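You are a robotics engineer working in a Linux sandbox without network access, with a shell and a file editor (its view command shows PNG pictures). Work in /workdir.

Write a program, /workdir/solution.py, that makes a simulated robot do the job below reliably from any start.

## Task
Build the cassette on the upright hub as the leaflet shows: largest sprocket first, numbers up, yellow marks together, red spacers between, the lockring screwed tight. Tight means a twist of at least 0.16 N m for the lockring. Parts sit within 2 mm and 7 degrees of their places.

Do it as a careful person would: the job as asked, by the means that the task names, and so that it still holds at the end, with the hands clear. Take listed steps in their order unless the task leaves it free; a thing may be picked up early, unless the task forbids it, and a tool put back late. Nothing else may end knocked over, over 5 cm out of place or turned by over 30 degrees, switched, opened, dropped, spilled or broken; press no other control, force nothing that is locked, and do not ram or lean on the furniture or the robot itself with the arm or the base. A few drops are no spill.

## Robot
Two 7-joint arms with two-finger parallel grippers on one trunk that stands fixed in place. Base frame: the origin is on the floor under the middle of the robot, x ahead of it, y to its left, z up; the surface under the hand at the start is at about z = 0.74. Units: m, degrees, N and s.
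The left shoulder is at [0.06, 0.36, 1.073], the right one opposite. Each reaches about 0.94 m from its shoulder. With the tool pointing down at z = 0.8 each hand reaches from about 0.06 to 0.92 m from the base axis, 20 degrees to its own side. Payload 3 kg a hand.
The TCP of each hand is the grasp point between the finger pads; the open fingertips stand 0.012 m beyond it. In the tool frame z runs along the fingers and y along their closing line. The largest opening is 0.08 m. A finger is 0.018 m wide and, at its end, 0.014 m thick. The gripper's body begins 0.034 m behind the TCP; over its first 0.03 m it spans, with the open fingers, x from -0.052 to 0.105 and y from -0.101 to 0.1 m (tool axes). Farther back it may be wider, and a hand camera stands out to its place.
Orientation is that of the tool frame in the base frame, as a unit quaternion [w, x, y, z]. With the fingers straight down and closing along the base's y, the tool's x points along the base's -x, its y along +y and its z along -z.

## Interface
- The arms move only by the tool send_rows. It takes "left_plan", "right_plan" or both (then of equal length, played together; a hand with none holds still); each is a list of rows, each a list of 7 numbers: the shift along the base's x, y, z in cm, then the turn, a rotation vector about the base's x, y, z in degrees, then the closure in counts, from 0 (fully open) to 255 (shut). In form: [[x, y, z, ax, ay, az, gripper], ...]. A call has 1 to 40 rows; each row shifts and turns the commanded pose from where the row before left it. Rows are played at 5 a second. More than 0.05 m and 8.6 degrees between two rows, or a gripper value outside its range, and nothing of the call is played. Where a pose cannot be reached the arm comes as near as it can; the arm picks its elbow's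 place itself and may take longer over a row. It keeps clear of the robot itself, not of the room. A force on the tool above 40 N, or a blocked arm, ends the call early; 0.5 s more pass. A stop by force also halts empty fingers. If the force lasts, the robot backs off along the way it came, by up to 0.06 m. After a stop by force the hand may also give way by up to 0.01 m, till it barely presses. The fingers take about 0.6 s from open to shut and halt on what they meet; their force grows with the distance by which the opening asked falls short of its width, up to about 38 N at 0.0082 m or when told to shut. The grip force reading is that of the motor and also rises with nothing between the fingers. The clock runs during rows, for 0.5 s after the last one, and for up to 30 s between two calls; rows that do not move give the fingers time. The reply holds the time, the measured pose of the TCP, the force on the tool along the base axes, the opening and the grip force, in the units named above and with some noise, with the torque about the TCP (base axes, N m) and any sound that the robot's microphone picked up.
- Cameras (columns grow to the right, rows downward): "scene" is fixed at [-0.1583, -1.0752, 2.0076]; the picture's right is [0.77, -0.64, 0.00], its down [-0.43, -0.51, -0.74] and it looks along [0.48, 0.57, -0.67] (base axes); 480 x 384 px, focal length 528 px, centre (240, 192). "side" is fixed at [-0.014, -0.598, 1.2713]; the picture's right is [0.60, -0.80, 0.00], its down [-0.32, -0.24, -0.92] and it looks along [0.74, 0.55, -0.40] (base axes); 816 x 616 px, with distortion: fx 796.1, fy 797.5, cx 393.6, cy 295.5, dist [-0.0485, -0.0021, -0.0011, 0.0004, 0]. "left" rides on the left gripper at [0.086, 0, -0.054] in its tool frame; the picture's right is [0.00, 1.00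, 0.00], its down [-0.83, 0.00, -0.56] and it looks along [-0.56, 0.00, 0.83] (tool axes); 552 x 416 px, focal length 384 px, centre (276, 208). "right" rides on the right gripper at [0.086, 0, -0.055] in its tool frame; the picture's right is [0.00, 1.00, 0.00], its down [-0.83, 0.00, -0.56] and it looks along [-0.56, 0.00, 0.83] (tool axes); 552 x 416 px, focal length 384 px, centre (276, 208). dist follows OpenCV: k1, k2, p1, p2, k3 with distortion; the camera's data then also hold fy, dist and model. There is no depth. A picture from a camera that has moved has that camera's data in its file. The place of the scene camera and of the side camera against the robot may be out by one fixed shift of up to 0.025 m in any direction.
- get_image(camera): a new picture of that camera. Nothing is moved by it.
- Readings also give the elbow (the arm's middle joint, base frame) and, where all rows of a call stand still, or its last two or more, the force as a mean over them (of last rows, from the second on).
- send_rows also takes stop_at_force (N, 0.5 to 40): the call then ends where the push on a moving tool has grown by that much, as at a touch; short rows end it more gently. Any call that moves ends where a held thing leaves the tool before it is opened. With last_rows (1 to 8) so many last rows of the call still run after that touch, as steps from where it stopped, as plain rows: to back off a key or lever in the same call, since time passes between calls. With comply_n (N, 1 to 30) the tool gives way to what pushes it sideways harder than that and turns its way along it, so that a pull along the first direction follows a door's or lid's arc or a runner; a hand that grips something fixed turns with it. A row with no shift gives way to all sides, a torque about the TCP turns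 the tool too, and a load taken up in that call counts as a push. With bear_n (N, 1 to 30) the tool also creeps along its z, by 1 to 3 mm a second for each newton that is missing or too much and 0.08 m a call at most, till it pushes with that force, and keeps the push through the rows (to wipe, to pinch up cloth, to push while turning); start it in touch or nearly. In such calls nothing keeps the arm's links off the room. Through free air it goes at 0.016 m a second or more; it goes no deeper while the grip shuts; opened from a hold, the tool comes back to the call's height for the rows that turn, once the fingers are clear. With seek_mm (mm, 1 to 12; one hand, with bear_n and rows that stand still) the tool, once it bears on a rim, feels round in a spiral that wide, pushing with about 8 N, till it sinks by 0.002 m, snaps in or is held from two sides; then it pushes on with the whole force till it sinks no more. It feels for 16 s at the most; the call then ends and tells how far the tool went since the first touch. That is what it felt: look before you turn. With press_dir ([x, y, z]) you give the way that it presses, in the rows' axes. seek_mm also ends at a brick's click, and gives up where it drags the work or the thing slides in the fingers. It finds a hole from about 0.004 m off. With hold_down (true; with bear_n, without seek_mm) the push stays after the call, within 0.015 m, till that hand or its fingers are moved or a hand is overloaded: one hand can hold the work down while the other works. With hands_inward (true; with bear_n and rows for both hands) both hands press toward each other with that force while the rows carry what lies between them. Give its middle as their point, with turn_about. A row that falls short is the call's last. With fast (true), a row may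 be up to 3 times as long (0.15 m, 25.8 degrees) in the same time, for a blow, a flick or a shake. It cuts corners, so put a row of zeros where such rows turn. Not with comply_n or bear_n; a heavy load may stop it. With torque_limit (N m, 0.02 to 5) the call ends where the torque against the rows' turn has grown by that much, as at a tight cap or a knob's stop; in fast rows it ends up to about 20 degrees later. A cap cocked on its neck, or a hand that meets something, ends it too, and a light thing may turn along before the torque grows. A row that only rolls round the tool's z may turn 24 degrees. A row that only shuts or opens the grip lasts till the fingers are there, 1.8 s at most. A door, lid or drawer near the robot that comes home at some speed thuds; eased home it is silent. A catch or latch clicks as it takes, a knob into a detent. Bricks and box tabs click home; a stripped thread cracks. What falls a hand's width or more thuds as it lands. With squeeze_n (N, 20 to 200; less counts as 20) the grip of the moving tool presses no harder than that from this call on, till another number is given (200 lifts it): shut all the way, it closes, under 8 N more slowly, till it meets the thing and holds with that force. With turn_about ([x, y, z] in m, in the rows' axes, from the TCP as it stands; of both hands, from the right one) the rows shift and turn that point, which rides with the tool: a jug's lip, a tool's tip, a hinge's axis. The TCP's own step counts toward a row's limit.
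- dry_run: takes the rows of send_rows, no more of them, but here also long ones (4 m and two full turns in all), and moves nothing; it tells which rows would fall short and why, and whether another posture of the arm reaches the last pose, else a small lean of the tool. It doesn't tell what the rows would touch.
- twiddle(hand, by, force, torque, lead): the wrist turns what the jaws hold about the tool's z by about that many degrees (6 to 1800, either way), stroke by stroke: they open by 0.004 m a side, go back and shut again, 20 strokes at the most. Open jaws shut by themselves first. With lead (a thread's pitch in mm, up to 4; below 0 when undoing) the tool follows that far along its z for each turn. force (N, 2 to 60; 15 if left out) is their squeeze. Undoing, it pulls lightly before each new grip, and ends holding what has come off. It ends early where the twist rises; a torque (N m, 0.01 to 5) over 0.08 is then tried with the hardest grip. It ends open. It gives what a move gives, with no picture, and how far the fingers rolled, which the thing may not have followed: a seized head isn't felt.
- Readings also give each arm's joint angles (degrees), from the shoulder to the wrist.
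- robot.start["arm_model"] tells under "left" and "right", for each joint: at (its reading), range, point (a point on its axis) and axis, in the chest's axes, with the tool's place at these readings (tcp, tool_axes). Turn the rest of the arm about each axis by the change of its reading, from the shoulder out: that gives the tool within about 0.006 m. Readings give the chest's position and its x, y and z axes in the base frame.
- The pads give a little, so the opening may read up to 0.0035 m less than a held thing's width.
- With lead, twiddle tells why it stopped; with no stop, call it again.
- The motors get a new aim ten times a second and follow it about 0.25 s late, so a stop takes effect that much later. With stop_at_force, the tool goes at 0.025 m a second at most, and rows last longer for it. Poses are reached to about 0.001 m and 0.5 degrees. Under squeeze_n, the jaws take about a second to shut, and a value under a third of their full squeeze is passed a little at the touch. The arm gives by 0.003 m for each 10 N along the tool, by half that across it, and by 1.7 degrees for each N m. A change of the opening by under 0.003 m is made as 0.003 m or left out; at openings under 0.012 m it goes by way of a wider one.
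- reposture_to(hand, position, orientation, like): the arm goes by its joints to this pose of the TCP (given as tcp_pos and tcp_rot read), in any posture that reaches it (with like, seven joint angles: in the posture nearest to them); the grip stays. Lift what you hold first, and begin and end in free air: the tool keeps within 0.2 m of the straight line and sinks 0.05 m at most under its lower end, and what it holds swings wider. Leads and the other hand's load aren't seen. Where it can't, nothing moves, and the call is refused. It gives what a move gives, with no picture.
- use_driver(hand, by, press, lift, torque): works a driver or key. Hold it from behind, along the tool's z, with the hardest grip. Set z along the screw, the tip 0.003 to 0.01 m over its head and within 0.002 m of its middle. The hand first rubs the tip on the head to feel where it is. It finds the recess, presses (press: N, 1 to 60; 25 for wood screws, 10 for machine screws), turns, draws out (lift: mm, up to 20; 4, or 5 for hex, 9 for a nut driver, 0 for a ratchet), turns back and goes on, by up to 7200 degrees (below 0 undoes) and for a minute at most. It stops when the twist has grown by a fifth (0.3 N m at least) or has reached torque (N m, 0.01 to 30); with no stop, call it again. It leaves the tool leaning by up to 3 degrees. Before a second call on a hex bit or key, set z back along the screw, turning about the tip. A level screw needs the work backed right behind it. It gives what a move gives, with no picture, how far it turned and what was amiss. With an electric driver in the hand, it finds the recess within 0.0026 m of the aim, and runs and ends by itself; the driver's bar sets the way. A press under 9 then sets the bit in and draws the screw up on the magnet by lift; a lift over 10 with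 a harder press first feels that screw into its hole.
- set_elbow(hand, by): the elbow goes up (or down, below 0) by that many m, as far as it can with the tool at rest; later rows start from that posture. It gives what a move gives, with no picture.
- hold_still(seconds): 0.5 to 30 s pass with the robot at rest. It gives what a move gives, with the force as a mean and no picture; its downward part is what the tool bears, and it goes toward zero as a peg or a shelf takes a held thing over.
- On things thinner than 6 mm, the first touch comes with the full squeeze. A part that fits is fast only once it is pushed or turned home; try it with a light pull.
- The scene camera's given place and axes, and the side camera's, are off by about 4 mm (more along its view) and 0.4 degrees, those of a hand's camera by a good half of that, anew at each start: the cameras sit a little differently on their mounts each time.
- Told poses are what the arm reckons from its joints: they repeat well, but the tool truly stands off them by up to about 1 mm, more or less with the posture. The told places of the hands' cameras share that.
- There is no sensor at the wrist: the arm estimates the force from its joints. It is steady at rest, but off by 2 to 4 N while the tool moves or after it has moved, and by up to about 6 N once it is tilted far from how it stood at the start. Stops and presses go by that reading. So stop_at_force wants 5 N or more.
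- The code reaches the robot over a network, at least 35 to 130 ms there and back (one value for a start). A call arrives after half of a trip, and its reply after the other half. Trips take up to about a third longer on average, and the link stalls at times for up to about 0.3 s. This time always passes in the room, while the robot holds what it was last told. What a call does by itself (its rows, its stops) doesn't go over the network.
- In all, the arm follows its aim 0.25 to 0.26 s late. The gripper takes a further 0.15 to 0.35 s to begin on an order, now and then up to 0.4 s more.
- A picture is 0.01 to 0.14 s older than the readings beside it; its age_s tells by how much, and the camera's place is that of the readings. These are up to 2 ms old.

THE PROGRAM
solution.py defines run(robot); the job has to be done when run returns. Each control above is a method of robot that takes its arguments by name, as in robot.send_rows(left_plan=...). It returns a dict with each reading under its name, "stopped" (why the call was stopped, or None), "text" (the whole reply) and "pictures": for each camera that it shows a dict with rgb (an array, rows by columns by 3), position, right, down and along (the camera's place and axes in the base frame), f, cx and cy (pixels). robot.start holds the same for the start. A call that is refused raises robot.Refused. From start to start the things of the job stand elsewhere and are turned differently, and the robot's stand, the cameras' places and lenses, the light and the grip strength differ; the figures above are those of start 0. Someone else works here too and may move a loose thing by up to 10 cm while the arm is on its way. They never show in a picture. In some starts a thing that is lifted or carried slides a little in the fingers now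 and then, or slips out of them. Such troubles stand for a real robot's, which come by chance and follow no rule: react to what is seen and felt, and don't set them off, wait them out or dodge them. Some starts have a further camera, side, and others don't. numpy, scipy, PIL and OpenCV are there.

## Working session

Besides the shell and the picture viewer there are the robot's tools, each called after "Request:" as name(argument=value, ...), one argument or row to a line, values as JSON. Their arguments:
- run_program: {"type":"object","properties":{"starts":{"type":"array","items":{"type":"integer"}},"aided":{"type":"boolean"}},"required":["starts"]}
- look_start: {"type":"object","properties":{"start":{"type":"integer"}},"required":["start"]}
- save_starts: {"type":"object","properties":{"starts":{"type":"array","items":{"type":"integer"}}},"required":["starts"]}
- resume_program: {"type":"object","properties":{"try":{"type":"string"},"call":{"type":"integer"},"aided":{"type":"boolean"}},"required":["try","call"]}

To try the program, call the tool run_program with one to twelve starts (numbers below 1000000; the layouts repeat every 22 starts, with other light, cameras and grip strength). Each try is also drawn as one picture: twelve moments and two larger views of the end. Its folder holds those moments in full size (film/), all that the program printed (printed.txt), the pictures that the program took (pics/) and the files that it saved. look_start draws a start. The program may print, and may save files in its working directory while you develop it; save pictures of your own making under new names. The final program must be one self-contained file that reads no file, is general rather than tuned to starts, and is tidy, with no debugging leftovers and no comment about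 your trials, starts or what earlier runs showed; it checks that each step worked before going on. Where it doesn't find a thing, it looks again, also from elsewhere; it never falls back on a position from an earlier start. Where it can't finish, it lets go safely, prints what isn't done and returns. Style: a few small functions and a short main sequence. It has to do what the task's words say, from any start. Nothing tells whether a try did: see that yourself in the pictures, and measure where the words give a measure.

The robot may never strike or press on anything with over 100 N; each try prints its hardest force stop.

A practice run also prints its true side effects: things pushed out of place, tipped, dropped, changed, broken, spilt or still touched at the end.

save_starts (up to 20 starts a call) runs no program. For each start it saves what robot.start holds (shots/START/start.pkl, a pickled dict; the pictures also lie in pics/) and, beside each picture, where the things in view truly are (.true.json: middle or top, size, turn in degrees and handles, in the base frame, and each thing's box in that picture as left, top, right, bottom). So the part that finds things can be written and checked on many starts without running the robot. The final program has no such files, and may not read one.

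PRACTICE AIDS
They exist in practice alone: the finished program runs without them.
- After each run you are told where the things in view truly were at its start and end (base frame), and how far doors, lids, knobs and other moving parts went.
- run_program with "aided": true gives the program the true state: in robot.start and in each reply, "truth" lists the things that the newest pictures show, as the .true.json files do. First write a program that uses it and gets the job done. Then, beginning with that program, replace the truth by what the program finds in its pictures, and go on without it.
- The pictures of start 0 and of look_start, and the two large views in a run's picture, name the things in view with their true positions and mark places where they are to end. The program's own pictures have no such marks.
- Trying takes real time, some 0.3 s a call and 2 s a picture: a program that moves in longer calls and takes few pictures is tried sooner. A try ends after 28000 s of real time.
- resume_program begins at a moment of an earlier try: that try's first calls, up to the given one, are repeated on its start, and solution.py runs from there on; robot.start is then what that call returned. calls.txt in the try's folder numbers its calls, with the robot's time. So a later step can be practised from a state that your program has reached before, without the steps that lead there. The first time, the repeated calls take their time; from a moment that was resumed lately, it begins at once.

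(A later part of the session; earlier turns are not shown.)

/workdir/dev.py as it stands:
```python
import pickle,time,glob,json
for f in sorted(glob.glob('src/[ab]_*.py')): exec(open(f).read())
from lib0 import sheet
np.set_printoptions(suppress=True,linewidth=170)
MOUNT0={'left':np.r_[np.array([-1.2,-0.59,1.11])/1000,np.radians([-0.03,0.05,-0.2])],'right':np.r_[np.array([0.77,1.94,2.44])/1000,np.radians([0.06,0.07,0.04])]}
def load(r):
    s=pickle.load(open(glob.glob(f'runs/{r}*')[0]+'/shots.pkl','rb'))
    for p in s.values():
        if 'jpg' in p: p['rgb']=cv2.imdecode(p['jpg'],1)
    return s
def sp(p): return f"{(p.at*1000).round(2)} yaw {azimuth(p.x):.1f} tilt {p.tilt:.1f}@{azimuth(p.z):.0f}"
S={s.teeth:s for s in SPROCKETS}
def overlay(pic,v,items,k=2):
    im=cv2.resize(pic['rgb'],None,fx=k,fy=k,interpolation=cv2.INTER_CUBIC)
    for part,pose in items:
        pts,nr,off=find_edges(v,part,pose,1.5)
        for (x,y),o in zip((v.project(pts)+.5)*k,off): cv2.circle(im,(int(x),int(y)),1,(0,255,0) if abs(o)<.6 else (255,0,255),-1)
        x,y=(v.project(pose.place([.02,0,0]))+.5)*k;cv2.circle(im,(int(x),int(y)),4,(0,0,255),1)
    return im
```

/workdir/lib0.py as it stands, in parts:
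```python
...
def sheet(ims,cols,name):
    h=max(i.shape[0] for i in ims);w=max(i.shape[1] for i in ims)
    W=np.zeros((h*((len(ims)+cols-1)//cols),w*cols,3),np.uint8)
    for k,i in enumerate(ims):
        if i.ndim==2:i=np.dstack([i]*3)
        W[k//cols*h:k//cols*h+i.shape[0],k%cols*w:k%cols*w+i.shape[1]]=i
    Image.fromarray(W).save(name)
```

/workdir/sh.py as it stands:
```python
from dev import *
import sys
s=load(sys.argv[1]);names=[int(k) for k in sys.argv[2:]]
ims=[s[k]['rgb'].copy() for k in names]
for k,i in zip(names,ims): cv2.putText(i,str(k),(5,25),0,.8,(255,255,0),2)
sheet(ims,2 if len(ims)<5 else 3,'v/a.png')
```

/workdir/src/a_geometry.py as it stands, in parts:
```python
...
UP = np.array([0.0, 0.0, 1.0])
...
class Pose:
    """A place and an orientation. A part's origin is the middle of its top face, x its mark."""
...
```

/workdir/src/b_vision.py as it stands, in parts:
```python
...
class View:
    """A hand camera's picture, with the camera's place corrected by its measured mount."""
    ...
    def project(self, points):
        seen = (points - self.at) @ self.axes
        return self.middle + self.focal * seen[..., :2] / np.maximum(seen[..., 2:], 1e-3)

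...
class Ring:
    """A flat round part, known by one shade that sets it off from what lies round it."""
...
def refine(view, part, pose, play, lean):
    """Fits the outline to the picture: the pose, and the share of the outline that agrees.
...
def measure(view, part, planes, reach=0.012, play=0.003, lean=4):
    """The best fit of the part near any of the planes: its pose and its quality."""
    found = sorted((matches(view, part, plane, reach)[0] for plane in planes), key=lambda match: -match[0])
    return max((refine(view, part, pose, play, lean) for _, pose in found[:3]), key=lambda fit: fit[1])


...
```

Request:
run_program(
  starts=[0,4,3,5],
)

```text
start 0: the program ran to its end; ended at 654 s after 435 calls; force stops 0; side effects: cog spacer is still touched; picture: runs/025_start0/film.png
truly, at the start (base frame, m): cassette sprocket middle [0.845, 0.318, 0.775], turned -73.0 degrees; cassette sprocket middle [0.832, 0.158, 0.775], turned -73.0 degrees; cassette sprocket middle [0.722, 0.355, 0.775], turned -93.0 degrees; cassette sprocket middle [0.714, 0.25, 0.775], turned -109.0 degrees; cassette sprocket middle [0.706, 0.138, 0.775], turned -126.0 degrees; spacer ring middle [0.624, 0.357, 0.775], turned -94.0 degrees; spacer ring middle [0.618, 0.282, 0.775], turned -94.0 degrees; spacer ring middle [0.613, 0.208, 0.775], turned -94.0 degrees; spacer ring middle [0.607, 0.133, 0.775], turned -94.0 degrees; cassette sprocket middle [0.817, -0.209, 0.775], turned -99.0 degrees; cassette sprocket middle [0.816, -0.369, 0.775], turned -97.0 degrees; cassette sprocket middle [0.686, -0.218, 0.775], turned -122.0 degrees; cassette sprocket middle [0.691, -0.358, 0.775], turned -122.0 degrees; spacer ring middle [0.595, -0.175,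 0.775], turned -90.0 degrees; spacer ring middle [0.594, -0.25, 0.775], turned -90.0 degrees; spacer ring middle [0.593, -0.325, 0.775], turned -90.0 degrees
truly, at the end (base frame, m): cassette sprocket middle [0.768, -0.015, 0.865], turned -91.0 degrees; cassette sprocket middle [0.768, -0.015, 0.878], turned -90.0 degrees; cassette sprocket middle [0.722, 0.355, 0.775], turned -93.0 degrees; cassette sprocket middle [0.714, 0.249, 0.775], turned -109.0 degrees; cassette sprocket middle [0.706, 0.137, 0.775], turned -125.0 degrees; spacer ring middle [0.768, -0.015, 0.876], turned -91.0 degrees; spacer ring middle [0.768, -0.015, 0.867], turned -94.0 degrees; spacer ring middle [0.768, -0.015, 0.871], turned -94.0 degrees; spacer ring middle [0.76, -0.017, 0.901], turned -87.0 degrees; cassette sprocket middle [0.768, -0.015, 0.874], turned -90.0 degrees; cassette sprocket middle [0.768, -0.015, 0.869], turned -90.0 degrees; cassette sprocket middle [0.686, -0.218, 0.775], turned -122.0 degrees; cassette sprocket middle [0.691, -0.358, 0.775], turned -122.0 degrees; spacer ring middle [0.595, -0.175, 0.775], turned -90.0 degrees; spacer ring middle [0.594, -0.25, 0.775], turned -90.0 degrees; spacer ring middle [0.593, -0.325, 0.775], turned -90.0 degrees
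spacer does not go onto the splines

start 4: the program ran to its end; ended at 1012 s after 861 calls; force stops 0; side effects: none; picture: runs/025_start4/film.png
truly, at the start (base frame, m): cassette sprocket middle [0.827, 0.265, 0.775], turned -70.0 degrees; cassette sprocket middle [0.822, 0.105, 0.775], turned -70.0 degrees; cassette sprocket middle [0.703, 0.297, 0.775], turned -91.0 degrees; cassette sprocket middle [0.7, 0.191, 0.775], turned -107.0 degrees; cassette sprocket middle [0.697, 0.079, 0.775], turned -123.0 degrees; spacer ring middle [0.605, 0.295, 0.775], turned -92.0 degrees; spacer ring middle [0.603, 0.22, 0.775], turned -92.0 degrees; spacer ring middle [0.601, 0.145, 0.775], turned -92.0 degrees; spacer ring middle [0.598, 0.07, 0.775], turned -92.0 degrees; cassette sprocket middle [0.82, -0.233, 0.775], turned -91.0 degrees; cassette sprocket middle [0.84, -0.391, 0.775], turned -89.0 degrees; cassette sprocket middle [0.692, -0.259, 0.775], turned -115.0 degrees; cassette sprocket middle [0.715, -0.397, 0.775], turned -114.0 degrees; spacer ring middle [0.595, -0.228, 0.775], turned -83.0 degrees; spacer ring middle [0.604, -0.302, 0.775], turned -83.0 degrees; spacer ring middle [0.614, -0.377, 0.775], turned -83.0 degrees
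truly, at the end (base frame, m): cassette sprocket middle [0.768, -0.065, 0.865], turned -90.0 degrees; cassette sprocket middle [0.768, -0.065, 0.878], turned -90.0 degrees; cassette sprocket middle [0.766, -0.066, 0.898], turned -89.0 degrees; cassette sprocket middle [0.768, -0.065, 0.886], turned -89.0 degrees; cassette sprocket middle [0.769, -0.065, 0.898], turned -89.0 degrees; spacer ring middle [0.768, -0.065, 0.88], turned -92.0 degrees; spacer ring middle [0.768, -0.065, 0.871], turned -83.0 degrees; spacer ring middle [0.768, -0.065, 0.876], turned -83.0 degrees; spacer ring middle [0.768, -0.065, 0.867], turned -82.0 degrees; cassette sprocket middle [0.768, -0.065, 0.874], turned -90.0 degrees; cassette sprocket middle [0.768, -0.065, 0.869], turned -90.0 degrees; cassette sprocket middle [0.768, -0.065, 0.882], turned -89.0 degrees; cassette sprocket middle [0.768, -0.065, 0.892], turned -88.0 degrees; spacer ring middle [0.768, -0.065, 0.884], turned -82.0 degrees; spacer ring middle [0.768, -0.065, 0.888], turned -79.0 degrees; spacer ring middle [0.769, -0.065, 0.896], turned -82.0 degrees

start 3: the program ran to its end; ended at 818 s after 708 calls; force stops 0; side effects: cog spacer is still touched; picture: runs/025_start3/film.png
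truly, at the start (base frame, m): cassette sprocket middle [0.837, 0.441, 0.775], turned -69.0 degrees; cassette sprocket middle [0.835, 0.281, 0.775], turned -69.0 degrees; cassette sprocket middle [0.712, 0.47, 0.775], turned -90.0 degrees; cassette sprocket middle [0.711, 0.364, 0.775], turned -106.0 degrees; cassette sprocket middle [0.709, 0.252, 0.775], turned -122.0 degrees; spacer ring middle [0.614, 0.466, 0.775], turned -91.0 degrees; spacer ring middle [0.613, 0.391, 0.775], turned -91.0 degrees; spacer ring middle [0.612, 0.316, 0.775], turned -91.0 degrees; spacer ring middle [0.611, 0.241, 0.775], turned -91.0 degrees; cassette sprocket middle [0.848, -0.102, 0.775], turned -100.0 degrees; cassette sprocket middle [0.842, -0.262, 0.775], turned -99.0 degrees; cassette sprocket middle [0.716, -0.107, 0.775], turned -124.0 degrees; cassette sprocket middle [0.717, -0.248, 0.775], turned -124.0 degrees; spacer ring middle [0.626, -0.062, 0.775], turned -92.0 degrees; spacer ring middle [0.623, -0.136, 0.775], turned -92.0 degrees; spacer ring middle [0.62, -0.211, 0.775], turned -92.0 degrees
truly, at the end (base frame, m): cassette sprocket middle [0.768, 0.085, 0.865], turned -90.0 degrees; cassette sprocket middle [0.768, 0.085, 0.878], turned -89.0 degrees; cassette sprocket middle [0.712, 0.47, 0.775], turned -90.0 degrees; cassette sprocket middle [0.768, 0.085, 0.896], turned -89.0 degrees; cassette sprocket middle [0.709, 0.252, 0.775], turned -122.0 degrees; spacer ring middle [0.614, 0.466, 0.775], turned -91.0 degrees; spacer ring middle [0.768, 0.085, 0.884], turned -91.0 degrees; spacer ring middle [0.769, 0.085, 0.904], turned -92.0 degrees; spacer ring middle [0.611, 0.241, 0.775], turned -91.0 degrees; cassette sprocket middle [0.768, 0.085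, 0.874], turned -89.0 degrees; cassette sprocket middle [0.768, 0.085, 0.869], turned -90.0 degrees; cassette sprocket middle [0.768, 0.085, 0.882], turned -90.0 degrees; cassette sprocket middle [0.717, -0.248, 0.775], turned -124.0 degrees; spacer ring middle [0.768, 0.085, 0.867], turned -93.0 degrees; spacer ring middle [0.768, 0.085, 0.871], turned -96.0 degrees; spacer ring middle [0.768, 0.085, 0.876], turned -92.0 degrees
spacer does not go onto the splines

start 5: the program ran to its end; ended at 953 s after 638 calls; force stops 0; side effects: none; picture: runs/025_start5/film.png
truly, at the start (base frame, m): cassette sprocket middle [0.851, 0.396, 0.775], turned -75.0 degrees; cassette sprocket middle [0.832, 0.238, 0.775], turned -75.0 degrees; cassette sprocket middle [0.73, 0.439, 0.775], turned -96.0 degrees; cassette sprocket middle [0.717, 0.334, 0.775], turned -112.0 degrees; cassette sprocket middle [0.704, 0.223, 0.775], turned -128.0 degrees; spacer ring middle [0.632, 0.445, 0.775], turned -97.0 degrees; spacer ring middle [0.623, 0.371, 0.775], turned -97.0 degrees; spacer ring middle [0.614, 0.296, 0.775], turned -97.0 degrees; spacer ring middle [0.605, 0.222, 0.775], turned -97.0 degrees; cassette sprocket middle [0.844, -0.182, 0.775], turned -93.0 degrees; cassette sprocket middle [0.858, -0.341, 0.775], turned -92.0 degrees; cassette sprocket middle [0.715, -0.203, 0.775], turned -117.0 degrees; cassette sprocket middle [0.733, -0.342, 0.775], turned -117.0 degrees; spacer ring middle [0.619, -0.168, 0.775], turned -85.0 degrees; spacer ring middle [0.626, -0.243, 0.775], turned -85.0 degrees; spacer ring middle [0.632, -0.318, 0.775], turned -85.0 degrees
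truly, at the end (base frame, m): cassette sprocket middle [0.768, 0.035, 0.865], turned -90.0 degrees; cassette sprocket middle [0.768, 0.035, 0.878], turned -91.0 degrees; cassette sprocket middle [0.768, 0.035, 0.899], turned -90.0 degrees; cassette sprocket middle [0.768, 0.035, 0.886], turned -90.0 degrees; cassette sprocket middle [0.768, 0.035, 0.894], turned -91.0 degrees; spacer ring middle [0.768, 0.035, 0.897], turned -97.0 degrees; spacer ring middle [0.768, 0.035, 0.888], turned -97.0 degrees; spacer ring middle [0.768, 0.035, 0.884], turned -97.0 degrees; spacer ring middle [0.768, 0.035, 0.892], turned -97.0 degrees; cassette sprocket middle [0.768, 0.035, 0.874], turned -90.0 degrees; cassette sprocket middle [0.768, 0.035, 0.869], turned -90.0 degrees; cassette sprocket middle [0.768, 0.035, 0.882], turned -89.0 degrees; cassette sprocket middle [0.768, 0.035, 0.89], turned -90.0 degrees; spacer ring middle [0.768, 0.035, 0.871], turned -86.0 degrees; spacer ring middle [0.768, 0.035, 0.88], turned -86.0 degrees; spacer ring middle [0.768, 0.035, 0.876], turned -86.0 degrees
the left hand was held up
```

```bash
cd /workdir; echo 0; tail -32 runs/025_start0/log.txt | cut -c1-210; echo; echo 3;  grep -n "=====\|SEAT\|SEEK\|gripped\|width\|SETB" runs/025_start3/log.txt | cut -c1-200 | tail -40
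```

```text
0
   MISS left [-6.25 -1.13 -1.27] 2.6058 [768.4 -12.9 909.2] [25.6, 73.0, 5.6, 24.6, -2.6, 83.9, -124.9]
[89]  sight rel [-6.15 -1.49 -0.09] yaw 1.0 tilt 2.2 -163 0.62 axle [0.28 0.08 0.03] 1.0 moved [ 0.23  0.33 -0.1 ]
   left t=609.5 [768.3 -13.  909.3] F[9.7, -8.8, 0.5] w0.0372   , 1.0]]
   MISS left [-6.54 -1.55 -1.3 ] 2.3132 [768.3 -13.  909.3] [25.7, 73.5, 5.6, 23.7, -2.6, 84.4, -124.9]
[90]  sight rel [-5.83 -1.12  0.34] yaw 1.0 tilt 2.3 -161 0.62 axle [ 0.15  0.08 -0.02] 1.0 moved [-0.33 -0.46  0.26]
   left t=610.5 [768.2 -12.8 909.4] F[12.1, -13.0, -0.4] w0.0372   , 1.0]]
   MISS left [-6.22 -0.9  -0.86] 1.8535 [768.2 -12.8 909.4] [25.6, 70.7, 4.5, 28.8, -0.8, 82.2, -125.9]
[91]  sight rel [-6.82 -1.62 -0.12] yaw 0.5 tilt 1.6 -179 0.62 axle [ 0.09 -0.02  0.01] 1.0 moved [ 0.91  0.76 -0.58]
   left t=611.4 [768.2 -12.8 909.4] F[11.6, -12.2, 0.0] w0.0372   , 1.0]]
   MISS left [-7.04 -1.56 -1.49] 1.8133 [768.2 -12.8 909.4] [25.6, 70.7, 4.5, 28.8, -0.8, 82.2, -125.9]
   left t=612.5 [766.9 -13.7 910.8] F[3.4, -5.5, 2.0] w0.0372   stopped in row 2 (left hand): the force on the tool changed by as much as was asked
   MISS left [-8.34 -2.46  6.91] 1.6435 [766.9 -13.7 910.8] [25.5, 70.2, 5.0, 29.5, -1.2, 82.0, -125.9]
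   left t=629.6 [768.1 -13.7 908.5] F[-1.6, -0.8, 8.6] w0.0372 SEEK [0.0009, -0.0002, -0.0006] 
  reached [ 6.9   2.44 -1.07] release -0.0165
   MISS left [-1.  -0.1 -5.9] 1.6372 [767.1 -13.8 908.6] [25.5, 71.4, 5.2, 27.6, -1.2, 82.8, -127.4]
[92]  sight rel [-7.52 -2.09 -0.11] yaw -1.3 tilt 4.2 -166 0.62 axle [-0.01 -0.02  0.06] 1.0 moved [-0.45 -0.36  0.82]
   MISS left [-7.73 -2.32 -1.16] 4.4173 [767.2 -13.8 908.6] [25.5, 71.4, 5.2, 27.6, -1.2, 82.8, -127.4]
[93]  sight rel [-6.97 -1.66  0.27] yaw -1.3 tilt 4.3 -165 0.64 axle [0.06 0.02 0.03] 0.98 moved [-0.54 -0.48  0.31]
   MISS left [-7.87 -1.99 -0.82] 4.3638 [766.6 -13.9 908.6] [25.4, 70.9, 5.2, 28.6, -1.2, 82.5, -127.4]
[94]  sight rel [-8.42 -2.13 -0.45] yaw -1.4 tilt 3.6 -174 0.6 axle [0.3  0.03 0.01] 0.85 moved [ 0.65  0.37 -0.7 ]
   left t=633.8 [766.6 -13.9 908.7] F[0.9, -5.7, -0.6] w0.0372   , 1.0]]
   MISS left [-8.71 -2.33 -1.49] 3.9101 [766.6 -13.9 908.7] [25.3, 69.7, 5.3, 30.7, -1.2, 81.5, -127.4]
[95]  sight rel [-8.25 -2.15 -0.44] yaw -1.3 tilt 3.1 -174 0.59 axle [ 0.19  0.03 -0.01] 0.82 moved [-0.06  0.02 -0.12]
   left t=634.7 [766.  -14.  908.9] F[2.3, -6.9, 0.1] w0.0372   , 1.0]]
   MISS left [-9.09 -2.43 -1.44] 3.0574 [766.  -14.  908.9] [25.5, 71.5, 5.4, 27.3, -1.3, 83.2, -126.9]
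   left t=635.7 [766.  -13.9 908.7] F[5.2, -11.9, 1.5] w0.0372   -0.0003, 1.0]]
   MISS left [-9.09 -2.33  5.36] 2.659 [766.  -13.9 908.7] [25.2, 72.3, 5.7, 26.0, -0.8, 83.8, -127.3]
   left t=652.9 [766.  -13.9 908.6] F[4.7, -7.9, 8.6] w0.0372 SEEK [0.0, 0.0, -0.0001] , 1.0]]
  reached [ 8.89  2.18 -0.46] release -0.0165
   MISS left [-0.8 -0.4 -5.6] 0.3789 [765.2 -14.3 909. ] [25.3, 71.8, 5.6, 26.8, -0.9, 83.6, -126.6]
SETBACK spacer does not go onto the splines
[96][97]

3
64:  miss [-0.06  0.16  0.48] gripped 0.0398
65:  width 0.0398
71:[50]SEAT spacer [-0.21  0.35  0.7 ] yaw -0.0 tilt 0.3 169 0.87
73:===== sprocket 26 right
83:[58]SEAT sprocket 26 [-0.36 -0.17 -0.1 ] yaw 0.3 tilt 0.2 -93 0.84
86:===== spacer right
89:  miss [ 0.31 -0.35 -0.68] gripped 0.0398
90:  width 0.0398
95:[62]SEAT spacer [ 0.27 -0.17  0.42] yaw 0.0 tilt 0.3 179 0.88
97:===== sprocket 24 right
107:[69]SEAT sprocket 24 [-0.26 -0.21  0.31] yaw 0.6 tilt 0.2 -72 0.85
109:===== spacer right
112:  miss [ 0.39  0.01 -0.24] gripped 0.0401
113:  width 0.0401
117:[73]SEAT spacer [0.02 0.02 1.06] yaw 0.0 tilt 1.0 175 0.89
119:===== sprocket 22 left
128:   left t=540.2 [721.2  84.  893.3] F[-3.0, -0.2, 5.2] w0.0014 SEEK [-0.0017, -0.0011, -0.0062] stopped in row 5 (left hand): it sank and bears again, or is held from two sides
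136:[83]SEAT sprocket 22 [-0.49 -0.12  0.61] yaw 0.2 tilt 0.7 -42 0.82
138:===== spacer right
141:  miss [-0.38 -0.38 -0.57] gripped 0.0401
142:  width 0.0401
147:[88]SEAT spacer [ 0.02 -0.11  0.96] yaw 0.0 tilt 0.5 -157 0.88
149:===== sprocket 20 right
158:[95]SEAT sprocket 20 [-0.04 -0.31  8.59] yaw -0.3 tilt 8.8 1 0.9
160:===== spacer left
163:  miss [ 0.06  0.16 -0.29] gripped 0.0401
164:  width 0.0401
168:[99]SEAT spacer [-1.02  0.09 -0.99] yaw 0.0 tilt 1.6 160 0.98
170:===== sprocket 18 left
173:  miss [0.38 0.2  0.12] gripped 0.0773
174:  width 0.0773
181:[103]SEAT sprocket 18 [-0.8  -0.69  3.79] yaw -0.8 tilt 2.1 4 0.23
183:===== spacer left
186:  miss [ 0.47  0.25 -0.64] gripped 0.0401
187:  width 0.0401
195:   left t=751.1 [769.6  86.  911.8] F[2.6, -0.3, 5.6] w0.04 SEEK [0.0018, 0.0012, -0.0008] 
203:   left t=773.4 [768.6  86.7 912.3] F[-0.3, 1.5, 8.0] w0.04 SEEK [0.0018, 0.0019, -0.0009] 
212:   left t=795.5 [767.3  86.5 912.8] F[2.2, -2.7, 6.9] w0.04 SEEK [0.0014, 0.0013, -0.0006] 
220:   left t=816.6 [768.3  86.  912.6] F[-0.1, -0.3, 7.4] w0.0398 SEEK [0.0018, 0.0011, -0.0008] 
223:SETBACK spacer does not go onto the splines
```

```bash
cd /workdir; grep -n "=====\|SEAT\|gripped\|width" runs/025_start0/log.txt | cut -c1-200 | tail -24; grep -A14 "STATE 7" runs/025_start0/log.txt | cut -c1-200; echo; sed -n 149,194p runs/025_start3/log.txt | cut -c1-200
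```

```text
56:[43]SEAT sprocket 28 [-0.56  0.24 -0.31] yaw 0.0 tilt 0.2 45 0.99
58:===== spacer left
61:  miss [0.38 0.32 0.11] gripped 0.0395
62:  width 0.0395
66:[47]SEAT spacer [-0.01 -0.08  0.19] yaw -0.0 tilt 0.3 -6 0.88
68:===== sprocket 26 right
78:[56]SEAT sprocket 26 [-0.06 -0.23  0.29] yaw 0.1 tilt 0.1 -88 0.91
80:===== spacer left
83:  miss [-0.13 -0.22  0.39] gripped 0.0395
84:  width 0.0395
88:[60]SEAT spacer [-0.26 -0.07  0.32] yaw -0.1 tilt 0.1 25 0.89
90:===== sprocket 24 right
101:[68]SEAT sprocket 24 [ 0.66 -0.22  0.82] yaw 0.1 tilt 0.0 -67 0.93
103:===== spacer left
106:  miss [ 0.64 -0.74  1.01] gripped 0.0395
107:  width 0.0395
112:[73]SEAT spacer [ 0.11  0.31 -0.03] yaw 0.0 tilt 1.3 180 0.89
114:===== sprocket 22 left
123:[80]SEAT sprocket 22 [-0.39 -0.09  0.14] yaw 0.3 tilt 0.2 11 0.91
125:===== spacer left
128:  miss [-0.77  0.49 -0.28] gripped 0.0384
129:  miss [-0.27 -0.01 -0.18] gripped 0.0384
130:  miss [-0.37  0.39  0.62] gripped 0.0391
131:  width 0.0391
STATE 7 clock 552.0
===== spacer left
grip spacer side 26 lean 0.0
[81]take spacer [607.67 132.31 778.38] yaw -179.6 tilt 0.4@78 0.7083
  miss [-0.77  0.49 -0.28] gripped 0.0384
  miss [-0.27 -0.01 -0.18] gripped 0.0384
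  miss [-0.37  0.39  0.62] gripped 0.0391
  width 0.0391
[82]  sight rel [-2.54 -2.09  4.38] yaw 0.4 tilt 0.7 40 0.54 axle [ 0.05 -0.15  0.01] 1.0 moved [ 2.1   1.99 -1.69]
[83]  sight rel [-0.14 -0.45  1.83] yaw -0.2 tilt 0.9 40 0.61 axle [-0.22 -0.06  0.06] 1.0 moved [ 0.58  0.05 -0.28]
   MISS left [0.56 0.12 3.72] 0.8463 [771.5 -13.4 908.6] [26.5, 63.6, 3.7, 42.3, -5.4, 73.0, -123.8]
  reached [-0.67 -0.1  -1.75] release -0.0165
   MISS left [-0.7  0.5 -3.4] 0.3623 [770.8 -12.9 911.2] [26.5, 63.5, 3.8, 42.1, -5.3, 73.6, -123.9]
[84]  sight rel [-1.57  0.22  2.41] yaw 0.1 tilt 7.2 -150 0.63 axle [0.23 0.06 0.04] 1.0 moved [1.03 0.25 1.54]
   MISS left [-2.68  0.29 -0.29] 4.0159 [770.3 -12.5 909.5] [25.8, 68.4, 4.9, 33.1, -3.6, 79.4, -125.2]

===== sprocket 20 right
[89]inspect sprocket 20 [ 716.81 -108.37  775.61] yaw 146.4 tilt 0.1@67 1.0
[90]inspect sprocket 20 [ 723.81 -111.96  773.84] yaw 149.2 tilt 31.6@-30 1.0
   MISS right [-1.14  0.99 -1.65] 0.1684 [ 720.1 -109.5  822.8] [47.5, 45.6, -27.2, 101.9, -12.9, 21.7, -18.7]
[48.2, 48.6, -9.4, 89.7, -128.1, 55.3, 63.4]
[91][92]  sight rel [-2.12 -0.68 12.78] yaw 0.2 tilt 0.5 6 0.85 axle [-0.24 -0.09  0.  ] 0.78 moved [2.14 0.38 1.17]
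[93]  sight rel [0.13 0.49 0.91] yaw 0.2 tilt 0.2 -103 0.86 axle [-0.24 -0.11  0.01] 0.93 moved [ 0.04  0.4  -0.2 ]
[94]  sight rel [-0.04 -0.34 -6.15] yaw -0.3 tilt 0.1 -12 0.83 axle [-0.22 -0.06  0.01] 0.92 moved [ 0.16  0.04 -0.15]
  reached [ 0.03  0.29 -6.15] release -0.0041
[95]SEAT sprocket 20 [-0.04 -0.31  8.59] yaw -0.3 tilt 8.8 1 0.9
STATE 9 clock 659.5
===== spacer left
grip spacer side 6 lean 0.0
[96]take spacer [612.24 390.64 778.19] yaw -179.8 tilt 0.8@176 0.75
  miss [ 0.06  0.16 -0.29] gripped 0.0401
  width 0.0401
[97]  sight rel [ 0.06 -0.15  6.12] yaw 0.2 tilt 1.2 56 0.62 axle [ 0.    0.01 -0.01] 1.0 moved [ 0.03  0.07 -0.48]
[98]  sight rel [-0.19 -0.41  1.57] yaw 0.2 tilt 0.3 20 0.61 axle [0.19 0.03 0.  ] 1.0 moved [ 0.13  0.23 -0.34]
  reached [ 0.33  0.06 -6.13] release -0.0144
[99]SEAT spacer [-1.02  0.09 -0.99] yaw 0.0 tilt 1.6 160 0.98
STATE 10 clock 686.7
===== sprocket 18 left
grip sprocket 18 side 6 lean 0.0
[100]take sprocket 18 [709.42 364.   776.58] yaw 164.4 tilt 0.1@120 1.0
  miss [0.38 0.2  0.12] gripped 0.0773
  width 0.0773
[101]  sight rel [-0.96 -0.38  5.34] yaw 0.3 tilt 0.5 110 0.82 axle [-0.15  0.18  0.06] 1.0 moved [0.7  0.01 0.11]
[102]  sight rel [0.38 0.27 0.04] yaw 0.3 tilt 0.1 -51 0.82 axle [0.13 0.07 0.06] 1.0 moved [-0.26  0.16 -0.11]
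   MISS left [ 0.2  -0.14  1.74] 0.2088 [767.8  84.7 906.7] [25.6, 49.6, -6.5, 67.6, 5.0, 63.5, -155.1]
  reached [-0.18  0.13 -4.66] release -0.0154
   left t=705.4 [768.5  84.8 904.4] F[1.3, -1.3, -0.5] w0.0772   stopped in row 4 (left hand): the force on the tool changed by as much as was asked
   MISS left [0.7  0.1  8.44] 0.4128 [768.5  84.8 904.4] [25.6, 49.7, -6.4, 67.9, 4.7, 62.9, -154.7]
[103]SEAT sprocket 18 [-0.8  -0.69  3.79] yaw -0.8 tilt 2.1 4 0.23
STATE 11 clock 713.1
===== spacer left
grip spacer side 6 lean 0.0
[104]take spacer [611.23 315.75 778.24] yaw -179.8 tilt 0.5@177 0.725
  miss [ 0.47  0.25 -0.64] gripped 0.0401
  width 0.0401
[105]  sight rel [-1.39 -0.66  5.44] yaw -0.1 tilt 0.3 17 0.56 axle [0.29 0.21 0.02] 1.0 moved [ 0.73 -0.02 -0.73]
   MISS left [1.05 0.15 1.18] 0.4397 [769.   85.  913.6] [27.6, 48.9, -9.7, 68.5, 8.0, 62.8, -155.7]
[106]  sight rel [1.   0.1  2.94] yaw 0.4 tilt 0.9 18 0.63 axle [0.09 0.24 0.03] 1.0 moved [ 0.24 -0.    0.2 ]
[107]  sight rel [-0.35  0.42  1.57] yaw -0.2 tilt 3.9 -14 0.64 axle [0.21 0.27 0.04] 0.98 moved [ 0.23  0.09 -0.55]
[108]  sight rel [0.53 0.16 2.34] yaw 0.1 tilt 2.0 -17 0.63 axle [0.17 0.07 0.02] 1.0 moved [-0.55  0.26  0.7 ]
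   left t=734.0 [767.4  84.9 912.8] F[-0.7, -1.0, 1.5] w0.04   stopped in row 6 (left hand): the force on the tool changed by as much as was asked
   MISS left [ 0.59 -0.32  7.69] 0.3076 [767.4  84.9 912.8] [29.0, 44.1, -10.0, 78.9, 6.8, 50.4, -155.6]
```

```bash
cd /workdir; python sh.py 025_start3 94 95 99 102 103 105; grep -n "=====\|SEAT\|SEEK\|reached\|SETB\|TW\|ring" runs/025_start4/log.txt | cut -c1-250 | tail -36
```

```text
143:  reached [ 0.09  0.25 -5.23] release -0.0158
144:[83]SEAT spacer [-0.45 -0.22  0.47] yaw -0.0 tilt 0.7 60 0.86
146:===== sprocket 20 right
155:  reached [ 0.22 -0.12 -6.86] release -0.0041
156:[92]SEAT sprocket 20 [-0.14 -0.02  7.59] yaw 0.6 tilt 9.9 -1 0.79
158:===== spacer right
165:  reached [-0.33  0.1  -5.63] release -0.0144
167:[96]SEAT spacer [-0.2  -0.25  0.98] yaw 0.0 tilt 0.7 -133 0.9
169:===== sprocket 18 left
177:  reached [ 0.28 -0.05 -6.  ] release -0.0142
178:[101]SEAT sprocket 18 [ 0.17 -0.41  0.67] yaw 0.1 tilt 0.3 -39 0.77
180:===== spacer right
187:  reached [ 0.22  0.36 -5.56] release -0.0102
188:[105]SEAT spacer [0.05 0.31 0.86] yaw -0.0 tilt 1.0 -164 0.91
190:===== sprocket 16 right
198:  reached [ 0.21  0.17 -6.57] release -0.0112
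199:[110]SEAT sprocket 16 [-0.14 -0.58  0.89] yaw 0.8 tilt 0.3 -40 0.76
201:===== spacer right
210:  reached [-0.18  0.12 -5.37] release -0.006
211:[116]SEAT spacer [-0.35  0.08  0.83] yaw 0.0 tilt 1.2 -153 0.91
213:===== sprocket 14 left
220:  reached [ 0.02 -0.07 -6.26] release -0.0059
221:[120]SEAT sprocket 14 [-0.43  0.21  0.71] yaw -0.0 tilt 0.3 53 0.53
223:===== spacer right
233:  reached [-0.61  0.29 -2.04] release -0.0019
235:[126]SEAT spacer [0.13 0.03 0.74] yaw -0.0 tilt 0.9 -163 0.9
237:===== sprocket 12 left
246:   left t=875.4 [767.9 -64.9 910.1] F[-0.7, -0.2, 1.9] w0.0527 SEEK [-0.0005, 0.0002, -0.0007] stopped in row 5 (left hand): it sank and bears again, or is held from two sides
247:  reached [-0.41  0.28 -2.15] release -0.0017
248:[130]SEAT sprocket 12 [ 0.49 -0.23  1.07] yaw -0.4 tilt 0.4 -5 0.88
250:grip lockring side 6 lean 0.0
251:[131]take lockring [580.86 -87.68 748.25] yaw 179.7 tilt 2.4@-153 0.65
257:ring [ 0.2  -0.04  8.11] yaw -0.0 tilt 0.4@22
262:TW {'by': 360, 'force': 20, 'torque': 0.25, 'lead': 1} [768.6 -65.3 914.4] yaw -120.0 tilt 179.7@93 -37.2 0.0609 943.5 | None | {'fingers rolled': 360.0, 'strokes': 4, 'pictures': {}}
264:TW {'by': 360, 'force': 20, 'torque': 0.25, 'lead': 1} [767.6 -65.1 914.1] yaw -120.3 tilt 179.5@-60 -34.6 0.0609 975.8 | None | {'fingers rolled': 360.0, 'strokes': 4, 'pictures': {}}
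266:TW {'by': 360, 'force': 20, 'torque': 0.25, 'lead': 1} [769.6 -66.3 914.9] yaw -90.0 tilt 178.8@146 -63.3 0.0428 998.9 | the grip shut on nothing | {'fingers rolled': 150.0, 'strokes': 2, 'pictures': {}}
```

View /workdir/v/a.png

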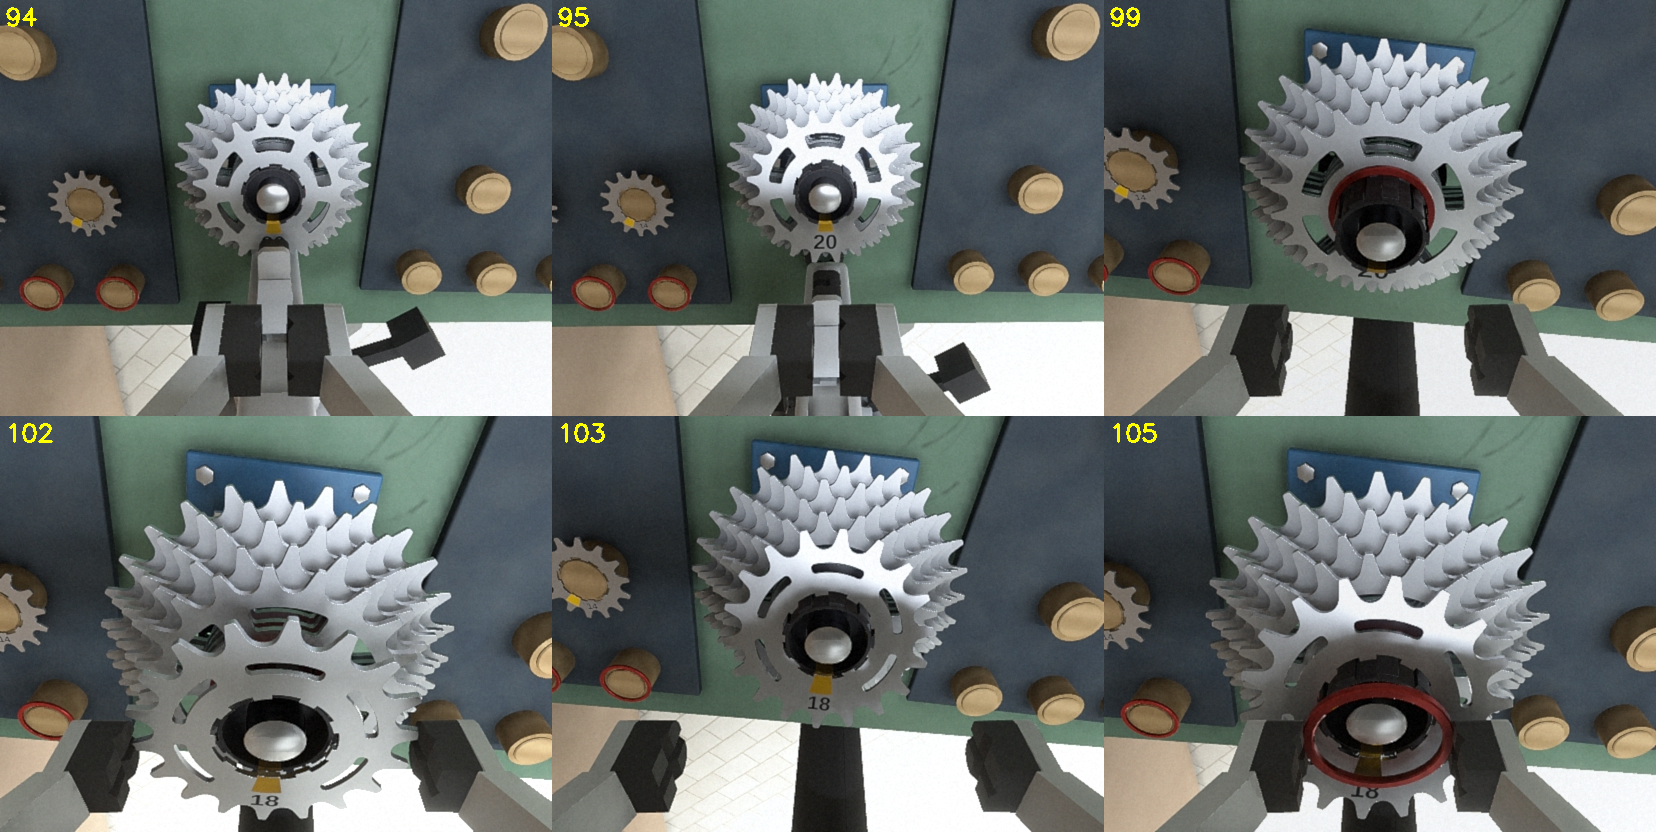

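```bash
cd /workdir; sed -n 237,268p runs/025_start4/log.txt | cut -c1-230; echo; grep -A40 "STATE 16" runs/025_start5/log.txt | cut -c1-230; python sh.py 025_start4 130 131 134 135 136 137 138 139 140
```

```text
===== sprocket 12 left
grip sprocket 12 side -14 lean 9.0
[127]take sprocket 12 [704.51 298.29 777.55] yaw 179.4 tilt 0.2@157 1.0
  miss [0.7  0.55 0.16] gripped 0.0527
  width 0.0527
   MISS left [-0.55  1.43  0.03] 0.3334 [766.7 -62.3 917.3] [30.4, 60.2, 1.9, 49.2, -4.7, 61.9, -160.6]
[128]  sight rel [-1.17  2.31  5.06] yaw -0.1 tilt 0.6 -99 0.72 axle [ 0.26 -0.25  0.07] 1.0 moved [ 0.36 -0.67 -0.49]
[129]  sight rel [ 0.5  -0.17  0.54] yaw -0.2 tilt 0.2 -138 0.71 axle [ 0.16 -0.02  0.11] 0.98 moved [-0.18 -0.33  0.01]
   MISS left [ 0.78 -0.08  4.94] 0.4741 [768.4 -64.7 910.8] [30.3, 61.5, 2.2, 48.1, -4.5, 61.4, -160.2]
   left t=875.4 [767.9 -64.9 910.1] F[-0.7, -0.2, 1.9] w0.0527 SEEK [-0.0005, 0.0002, -0.0007] stopped in row 5 (left hand): it sank and bears again, or is held from two sides
  reached [-0.41  0.28 -2.15] release -0.0017
[130]SEAT sprocket 12 [ 0.49 -0.23  1.07] yaw -0.4 tilt 0.4 -5 0.88
STATE 17 clock 885.1
grip lockring side 6 lean 0.0
[131]take lockring [580.86 -87.68 748.25] yaw 179.7 tilt 2.4@-153 0.65
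  miss [0.14 0.08 0.45] gripped 0.0389
  width 0.0389
[132][133]   right t=901.3 [766.7 -65.2 916.6] F[-1.3, 0.4, 0.9] w0.0393   
[134]   right t=903.4 [766.7 -65.1 916.6] F[-1.1, -0.1, 2.6] w0.0393   stopped in row 7 (right hand): the force on the tool changed by as much as was asked
   MISS right [-0.24  0.02  8.11] 0.3628 [766.7 -65.1 916.6] [16.7, 50.2, 9.4, 65.7, -8.0, 64.4, -159.5]
ring [ 0.2  -0.04  8.11] yaw -0.0 tilt 0.4@22
[135]   right t=906.2 [767.1 -65.4 916.7] F[-0.4, -0.4, 1.8] w0.0504   
   right t=907.4 [766.8 -65.3 966.5] F[0.1, -0.3, -0.1] w0.0504   
[136]   right t=911.4 [766.9 -65.7 945.2] F[0.4, 1.1, 1.2] w0.0504   
   right t=912.8 [766.7 -65.  915.7] F[0.1, 0.4, 2.0] w0.0504   
TW {'by': 360, 'force': 20, 'torque': 0.25, 'lead': 1} [768.6 -65.3 914.4] yaw -120.0 tilt 179.7@93 -37.2 0.0609 943.5 | None | {'fingers rolled': 360.0, 'strokes': 4, 'pictures': {}}
[137]   right t=945.1 [766.9 -65.  914.3] F[1.4, 1.9, 1.7] w0.05   
TW {'by': 360, 'force': 20, 'torque': 0.25, 'lead': 1} [767.6 -65.1 914.1] yaw -120.3 tilt 179.5@-60 -34.6 0.0609 975.8 | None | {'fingers rolled': 360.0, 'strokes': 4, 'pictures': {}}
[138]   right t=976.9 [767.1 -65.  912.8] F[1.6, -0.1, 3.4] w0.05   
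TW {'by': 360, 'force': 20, 'torque': 0.25, 'lead': 1} [769.6 -66.3 914.9] yaw -90.0 tilt 178.8@146 -63.3 0.0428 998.9 | the grip shut on nothing | {'fingers rolled': 150.0, 'strokes': 2, 'pictures': {}}
[139]clock: 998.9
left_tcp_pos: [0.5798, 0.3598, 1.0506]

STATE 16 clock 926.8
===== sprocket 12 left
grip sprocket 12 side -14 lean 0.0
   MISS left [-0.69  1.2   1.29] 0.4727 [730.9 436.  837.6] [-5.7, 39.1, -0.9, 97.3, 1.1, 43.9, -206.2]
[128]take sprocket 12 [729.96 439.83 777.38] yaw 174.3 tilt 0.2@-130 0.9908
  miss [-0.46 -0.33  0.12] gripped 0.0527
  width 0.0527
[129]  sight rel [1.45 0.68 6.11] yaw -0.5 tilt 0.2 -95 0.81 axle [ 0.31 -0.04  0.04] 0.97 moved [-0.82 -0.65 -0.05]
[130]  sight rel [-0.71 -0.18  0.38] yaw 0.0 tilt 0.2 -98 0.72 axle [ 0.53 -0.27  0.07] 1.0 moved [-0.26  0.39  0.1 ]
[131]  sight rel [0.25 0.09 0.36] yaw -0.0 tilt 0.2 57 0.71 axle [ 0.44 -0.17  0.02] 0.98 moved [ 0.44 -0.36 -0.46]
   MISS left [-0.03  0.32  3.66] 0.2009 [767.6  35.6 909.3] [15.7, 55.2, 15.5, 58.8, -13.6, 67.4, -163.7]
  reached [ 0.03 -0.29 -2.74] release -0.0029
   MISS left [-0.3 -0.3 -4.3] 0.0 [767.5  35.4 955.3] [15.8, 52.8, 16.1, 56.2, -13.2, 72.4, -164.1]
SETBACK the left hand was held up
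[132][133]
```

View /workdir/v/a.png

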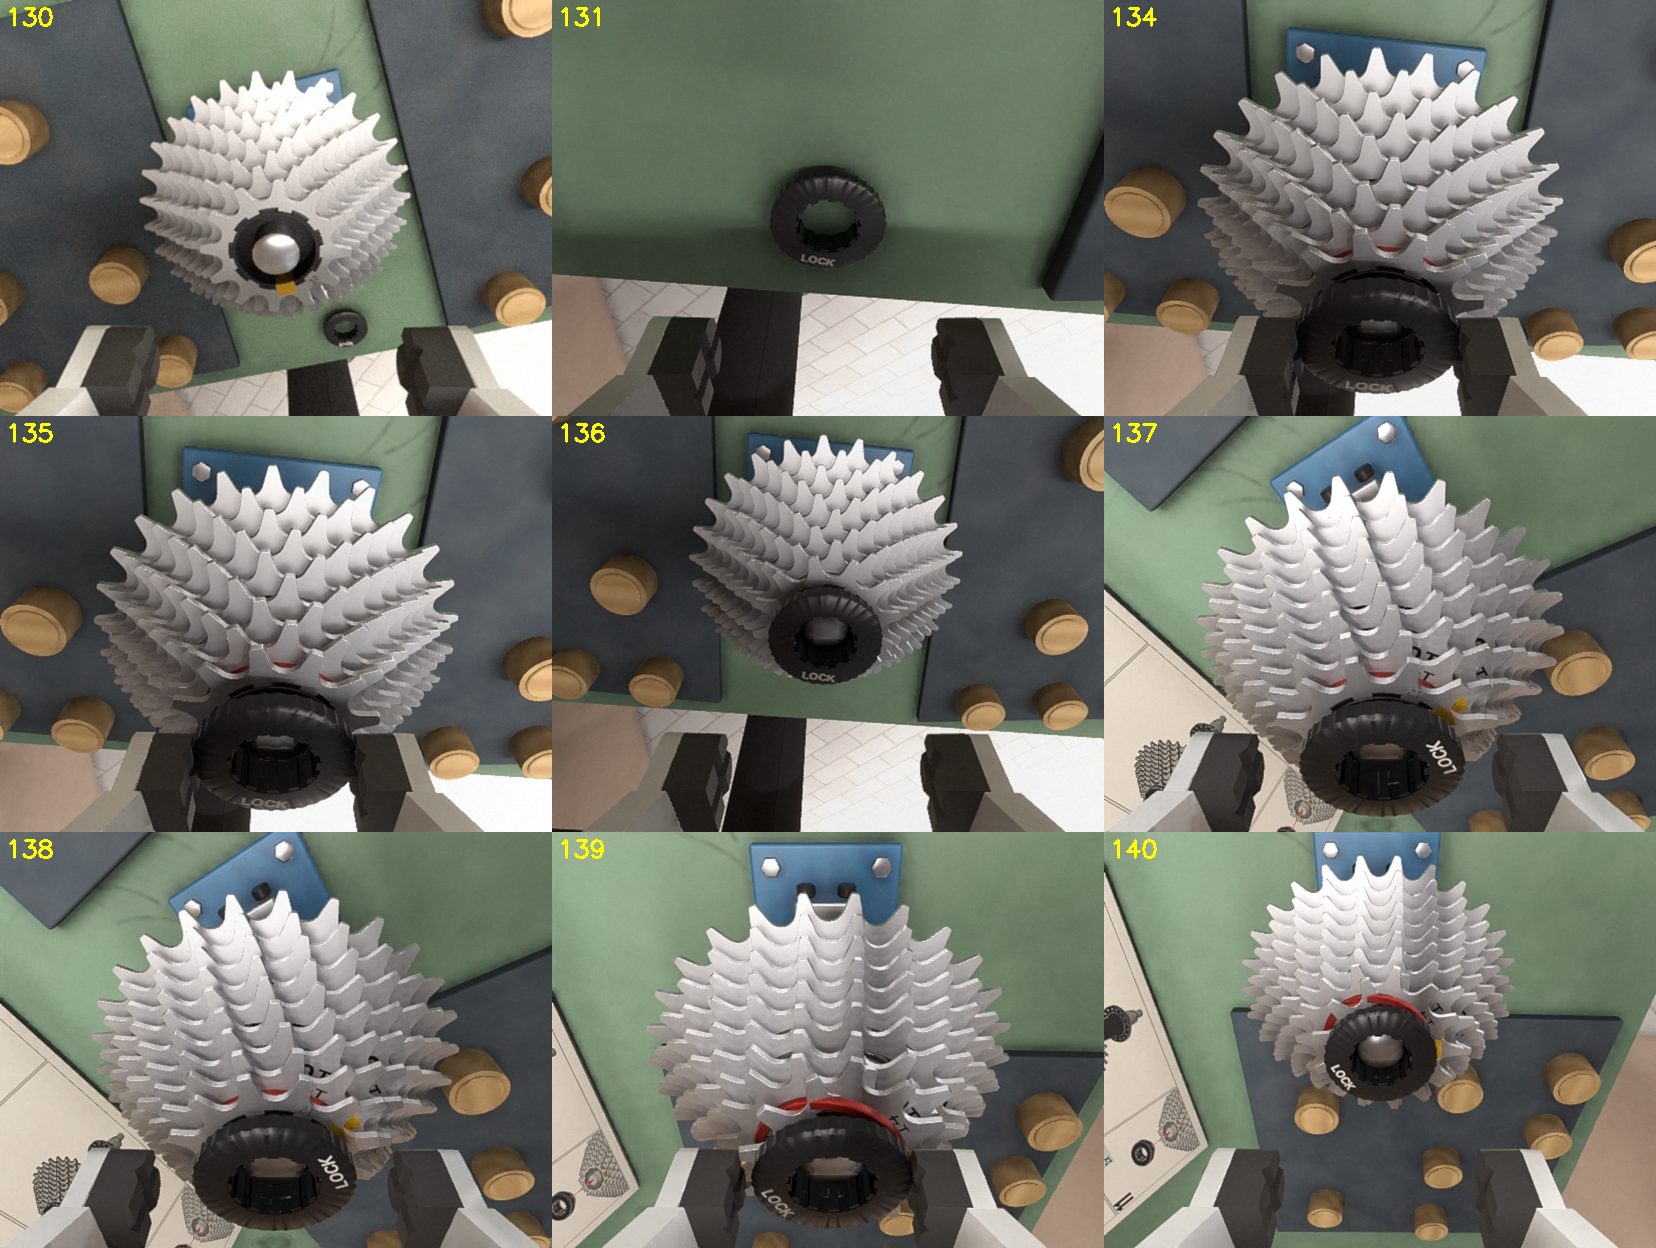

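```bash
cd /workdir; cat > t7.py <<'EOF'
from dev import *
up=lambda p:Pose(p[0],Rotation.from_quat(p[1]))
DARK=Ring('lockring','dark',0,.0202,.004)
ims=[]
for r,ks in (('025_start4',range(133,142)),):
  s=load(r)
  for k in ks:
    p=s[k];hub=up(p['hub']);v=View(p,p['mount'])
    pose,q=measure(v,DARK,[hub+UP*z for z in (.002,.006,.01)],reach=.003,lean=2)
    print(k,(pose.at-hub.at)*1000,round(pose.tilt,1),round(q,2),'tool',(p['tool'][0]-hub.at)*1000)
    v=View(p,p['mount'],None)
    p12,q=refine(v,S[12],hub+UP*-.003,.003,4);print('    12T',(p12.at-hub.at)*1000,round(p12.tilt,1),round(q,2))
    c=v.project(pose.at).astype(int);im=overlay(p,v,[(DARK,pose),(S[12],p12)],3)
    im=cv2.copyMakeBorder(im,300,300,300,300,0);ims.append(np.uint8(255*(im[c[1]*3+30:c[1]*3+480,c[0]*3+20:c[0]*3+580]/255)**.7))
sheet(ims,3,'v/a.png')
EOF
python t7.py; grep -A22 "^\[139\]" runs/025_start4/log.txt | cut -c1-200 | tail -12
```

```text
133 [ 1.13166781  0.18186494 11.76206761] 1.7 0.43 tool [-0.0393739   0.52255926 19.70616669]
    12T [-0.00885944 -0.42903893 -2.12437845] 4.0 0.24
134 [-0.19518846 -0.67780019  6.98916283] 2.9 0.43 tool [-0.2393739  -0.07744074 15.40616669]
    12T [ 0.31519987 -0.52078522 -2.27804398] 0.5 0.33
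135 [ 0.92278443 -0.84205135  8.07578566] 2.6 0.52 tool [-0.2393739   0.02255926 15.40616669]
    12T [ 0.1130063  -0.44332241 -2.26022973] 0.7 0.33
136 [0.52209041 0.08095291 8.11245369] 1.2 0.63 tool [-0.1393739  -0.17744074 65.30616669]
    12T [ 0.64963657 -0.12220427 -1.16334249] 2.5 0.31
137 [-0.63539004  0.6047959   6.67562191] 1.6 0.68 tool [ 1.6606261  -0.17744074 13.20616669]
    12T [-0.75134179 -0.2564681  -1.62663814] 0.9 0.29
138 [-0.98355959  0.38966792  5.58027343] 2.6 0.62 tool [ 0.6606261   0.02255926 12.90616669]
    12T [-0.68678035 -0.08630862 -1.79273491] 0.5 0.32
139 [-0.72022265 -0.3784552   6.61870463] 2.7 0.38 tool [ 2.6606261  -1.17744074 13.70616669]
    12T [ 0.68224146  1.23182906 -3.66130608] 4.2 0.2
140 [-0.51057961  0.58116087  5.2032092 ] 1.4 0.72 tool [ 2.3606261  -0.67744074 63.60616669]
    12T [ 0.31223185  0.85763166 -3.19482816] 2.2 0.25
141 [-0.12523799  0.33464875  5.17513671] 1.2 0.82 tool [  6.6606261    0.42255926 114.60616669]
    12T [ 5.41450124 -0.20681267 10.00612324] 15.9 0.28
right_tcp_rot: [0.002, 0.707, -0.707, -0.01]
right_wrist_force: [2.9, 0.0, 4.4]
right_mean force: [1.91, 0.03, 3.97]
right_ft_torque: [-0.05, 0.6, 0.22]
right_gripper_width: 0.0428
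right_finger_force: 19.3
right_joint angles: [14.3, 52.2, 13.1, 62.7, -10.3, 66.9, -63.3]
right_elbow: [0.3449, -0.2679, 1.203]
chest position: [-0.0, 0.0, 1.0731]
chest axes: [[1.0, 0.0, 0.0], [0.0, 1.0, 0.0], [0.0, 0.0, 1.0]]
fingers rolled: 150.0
strokes: 2
```

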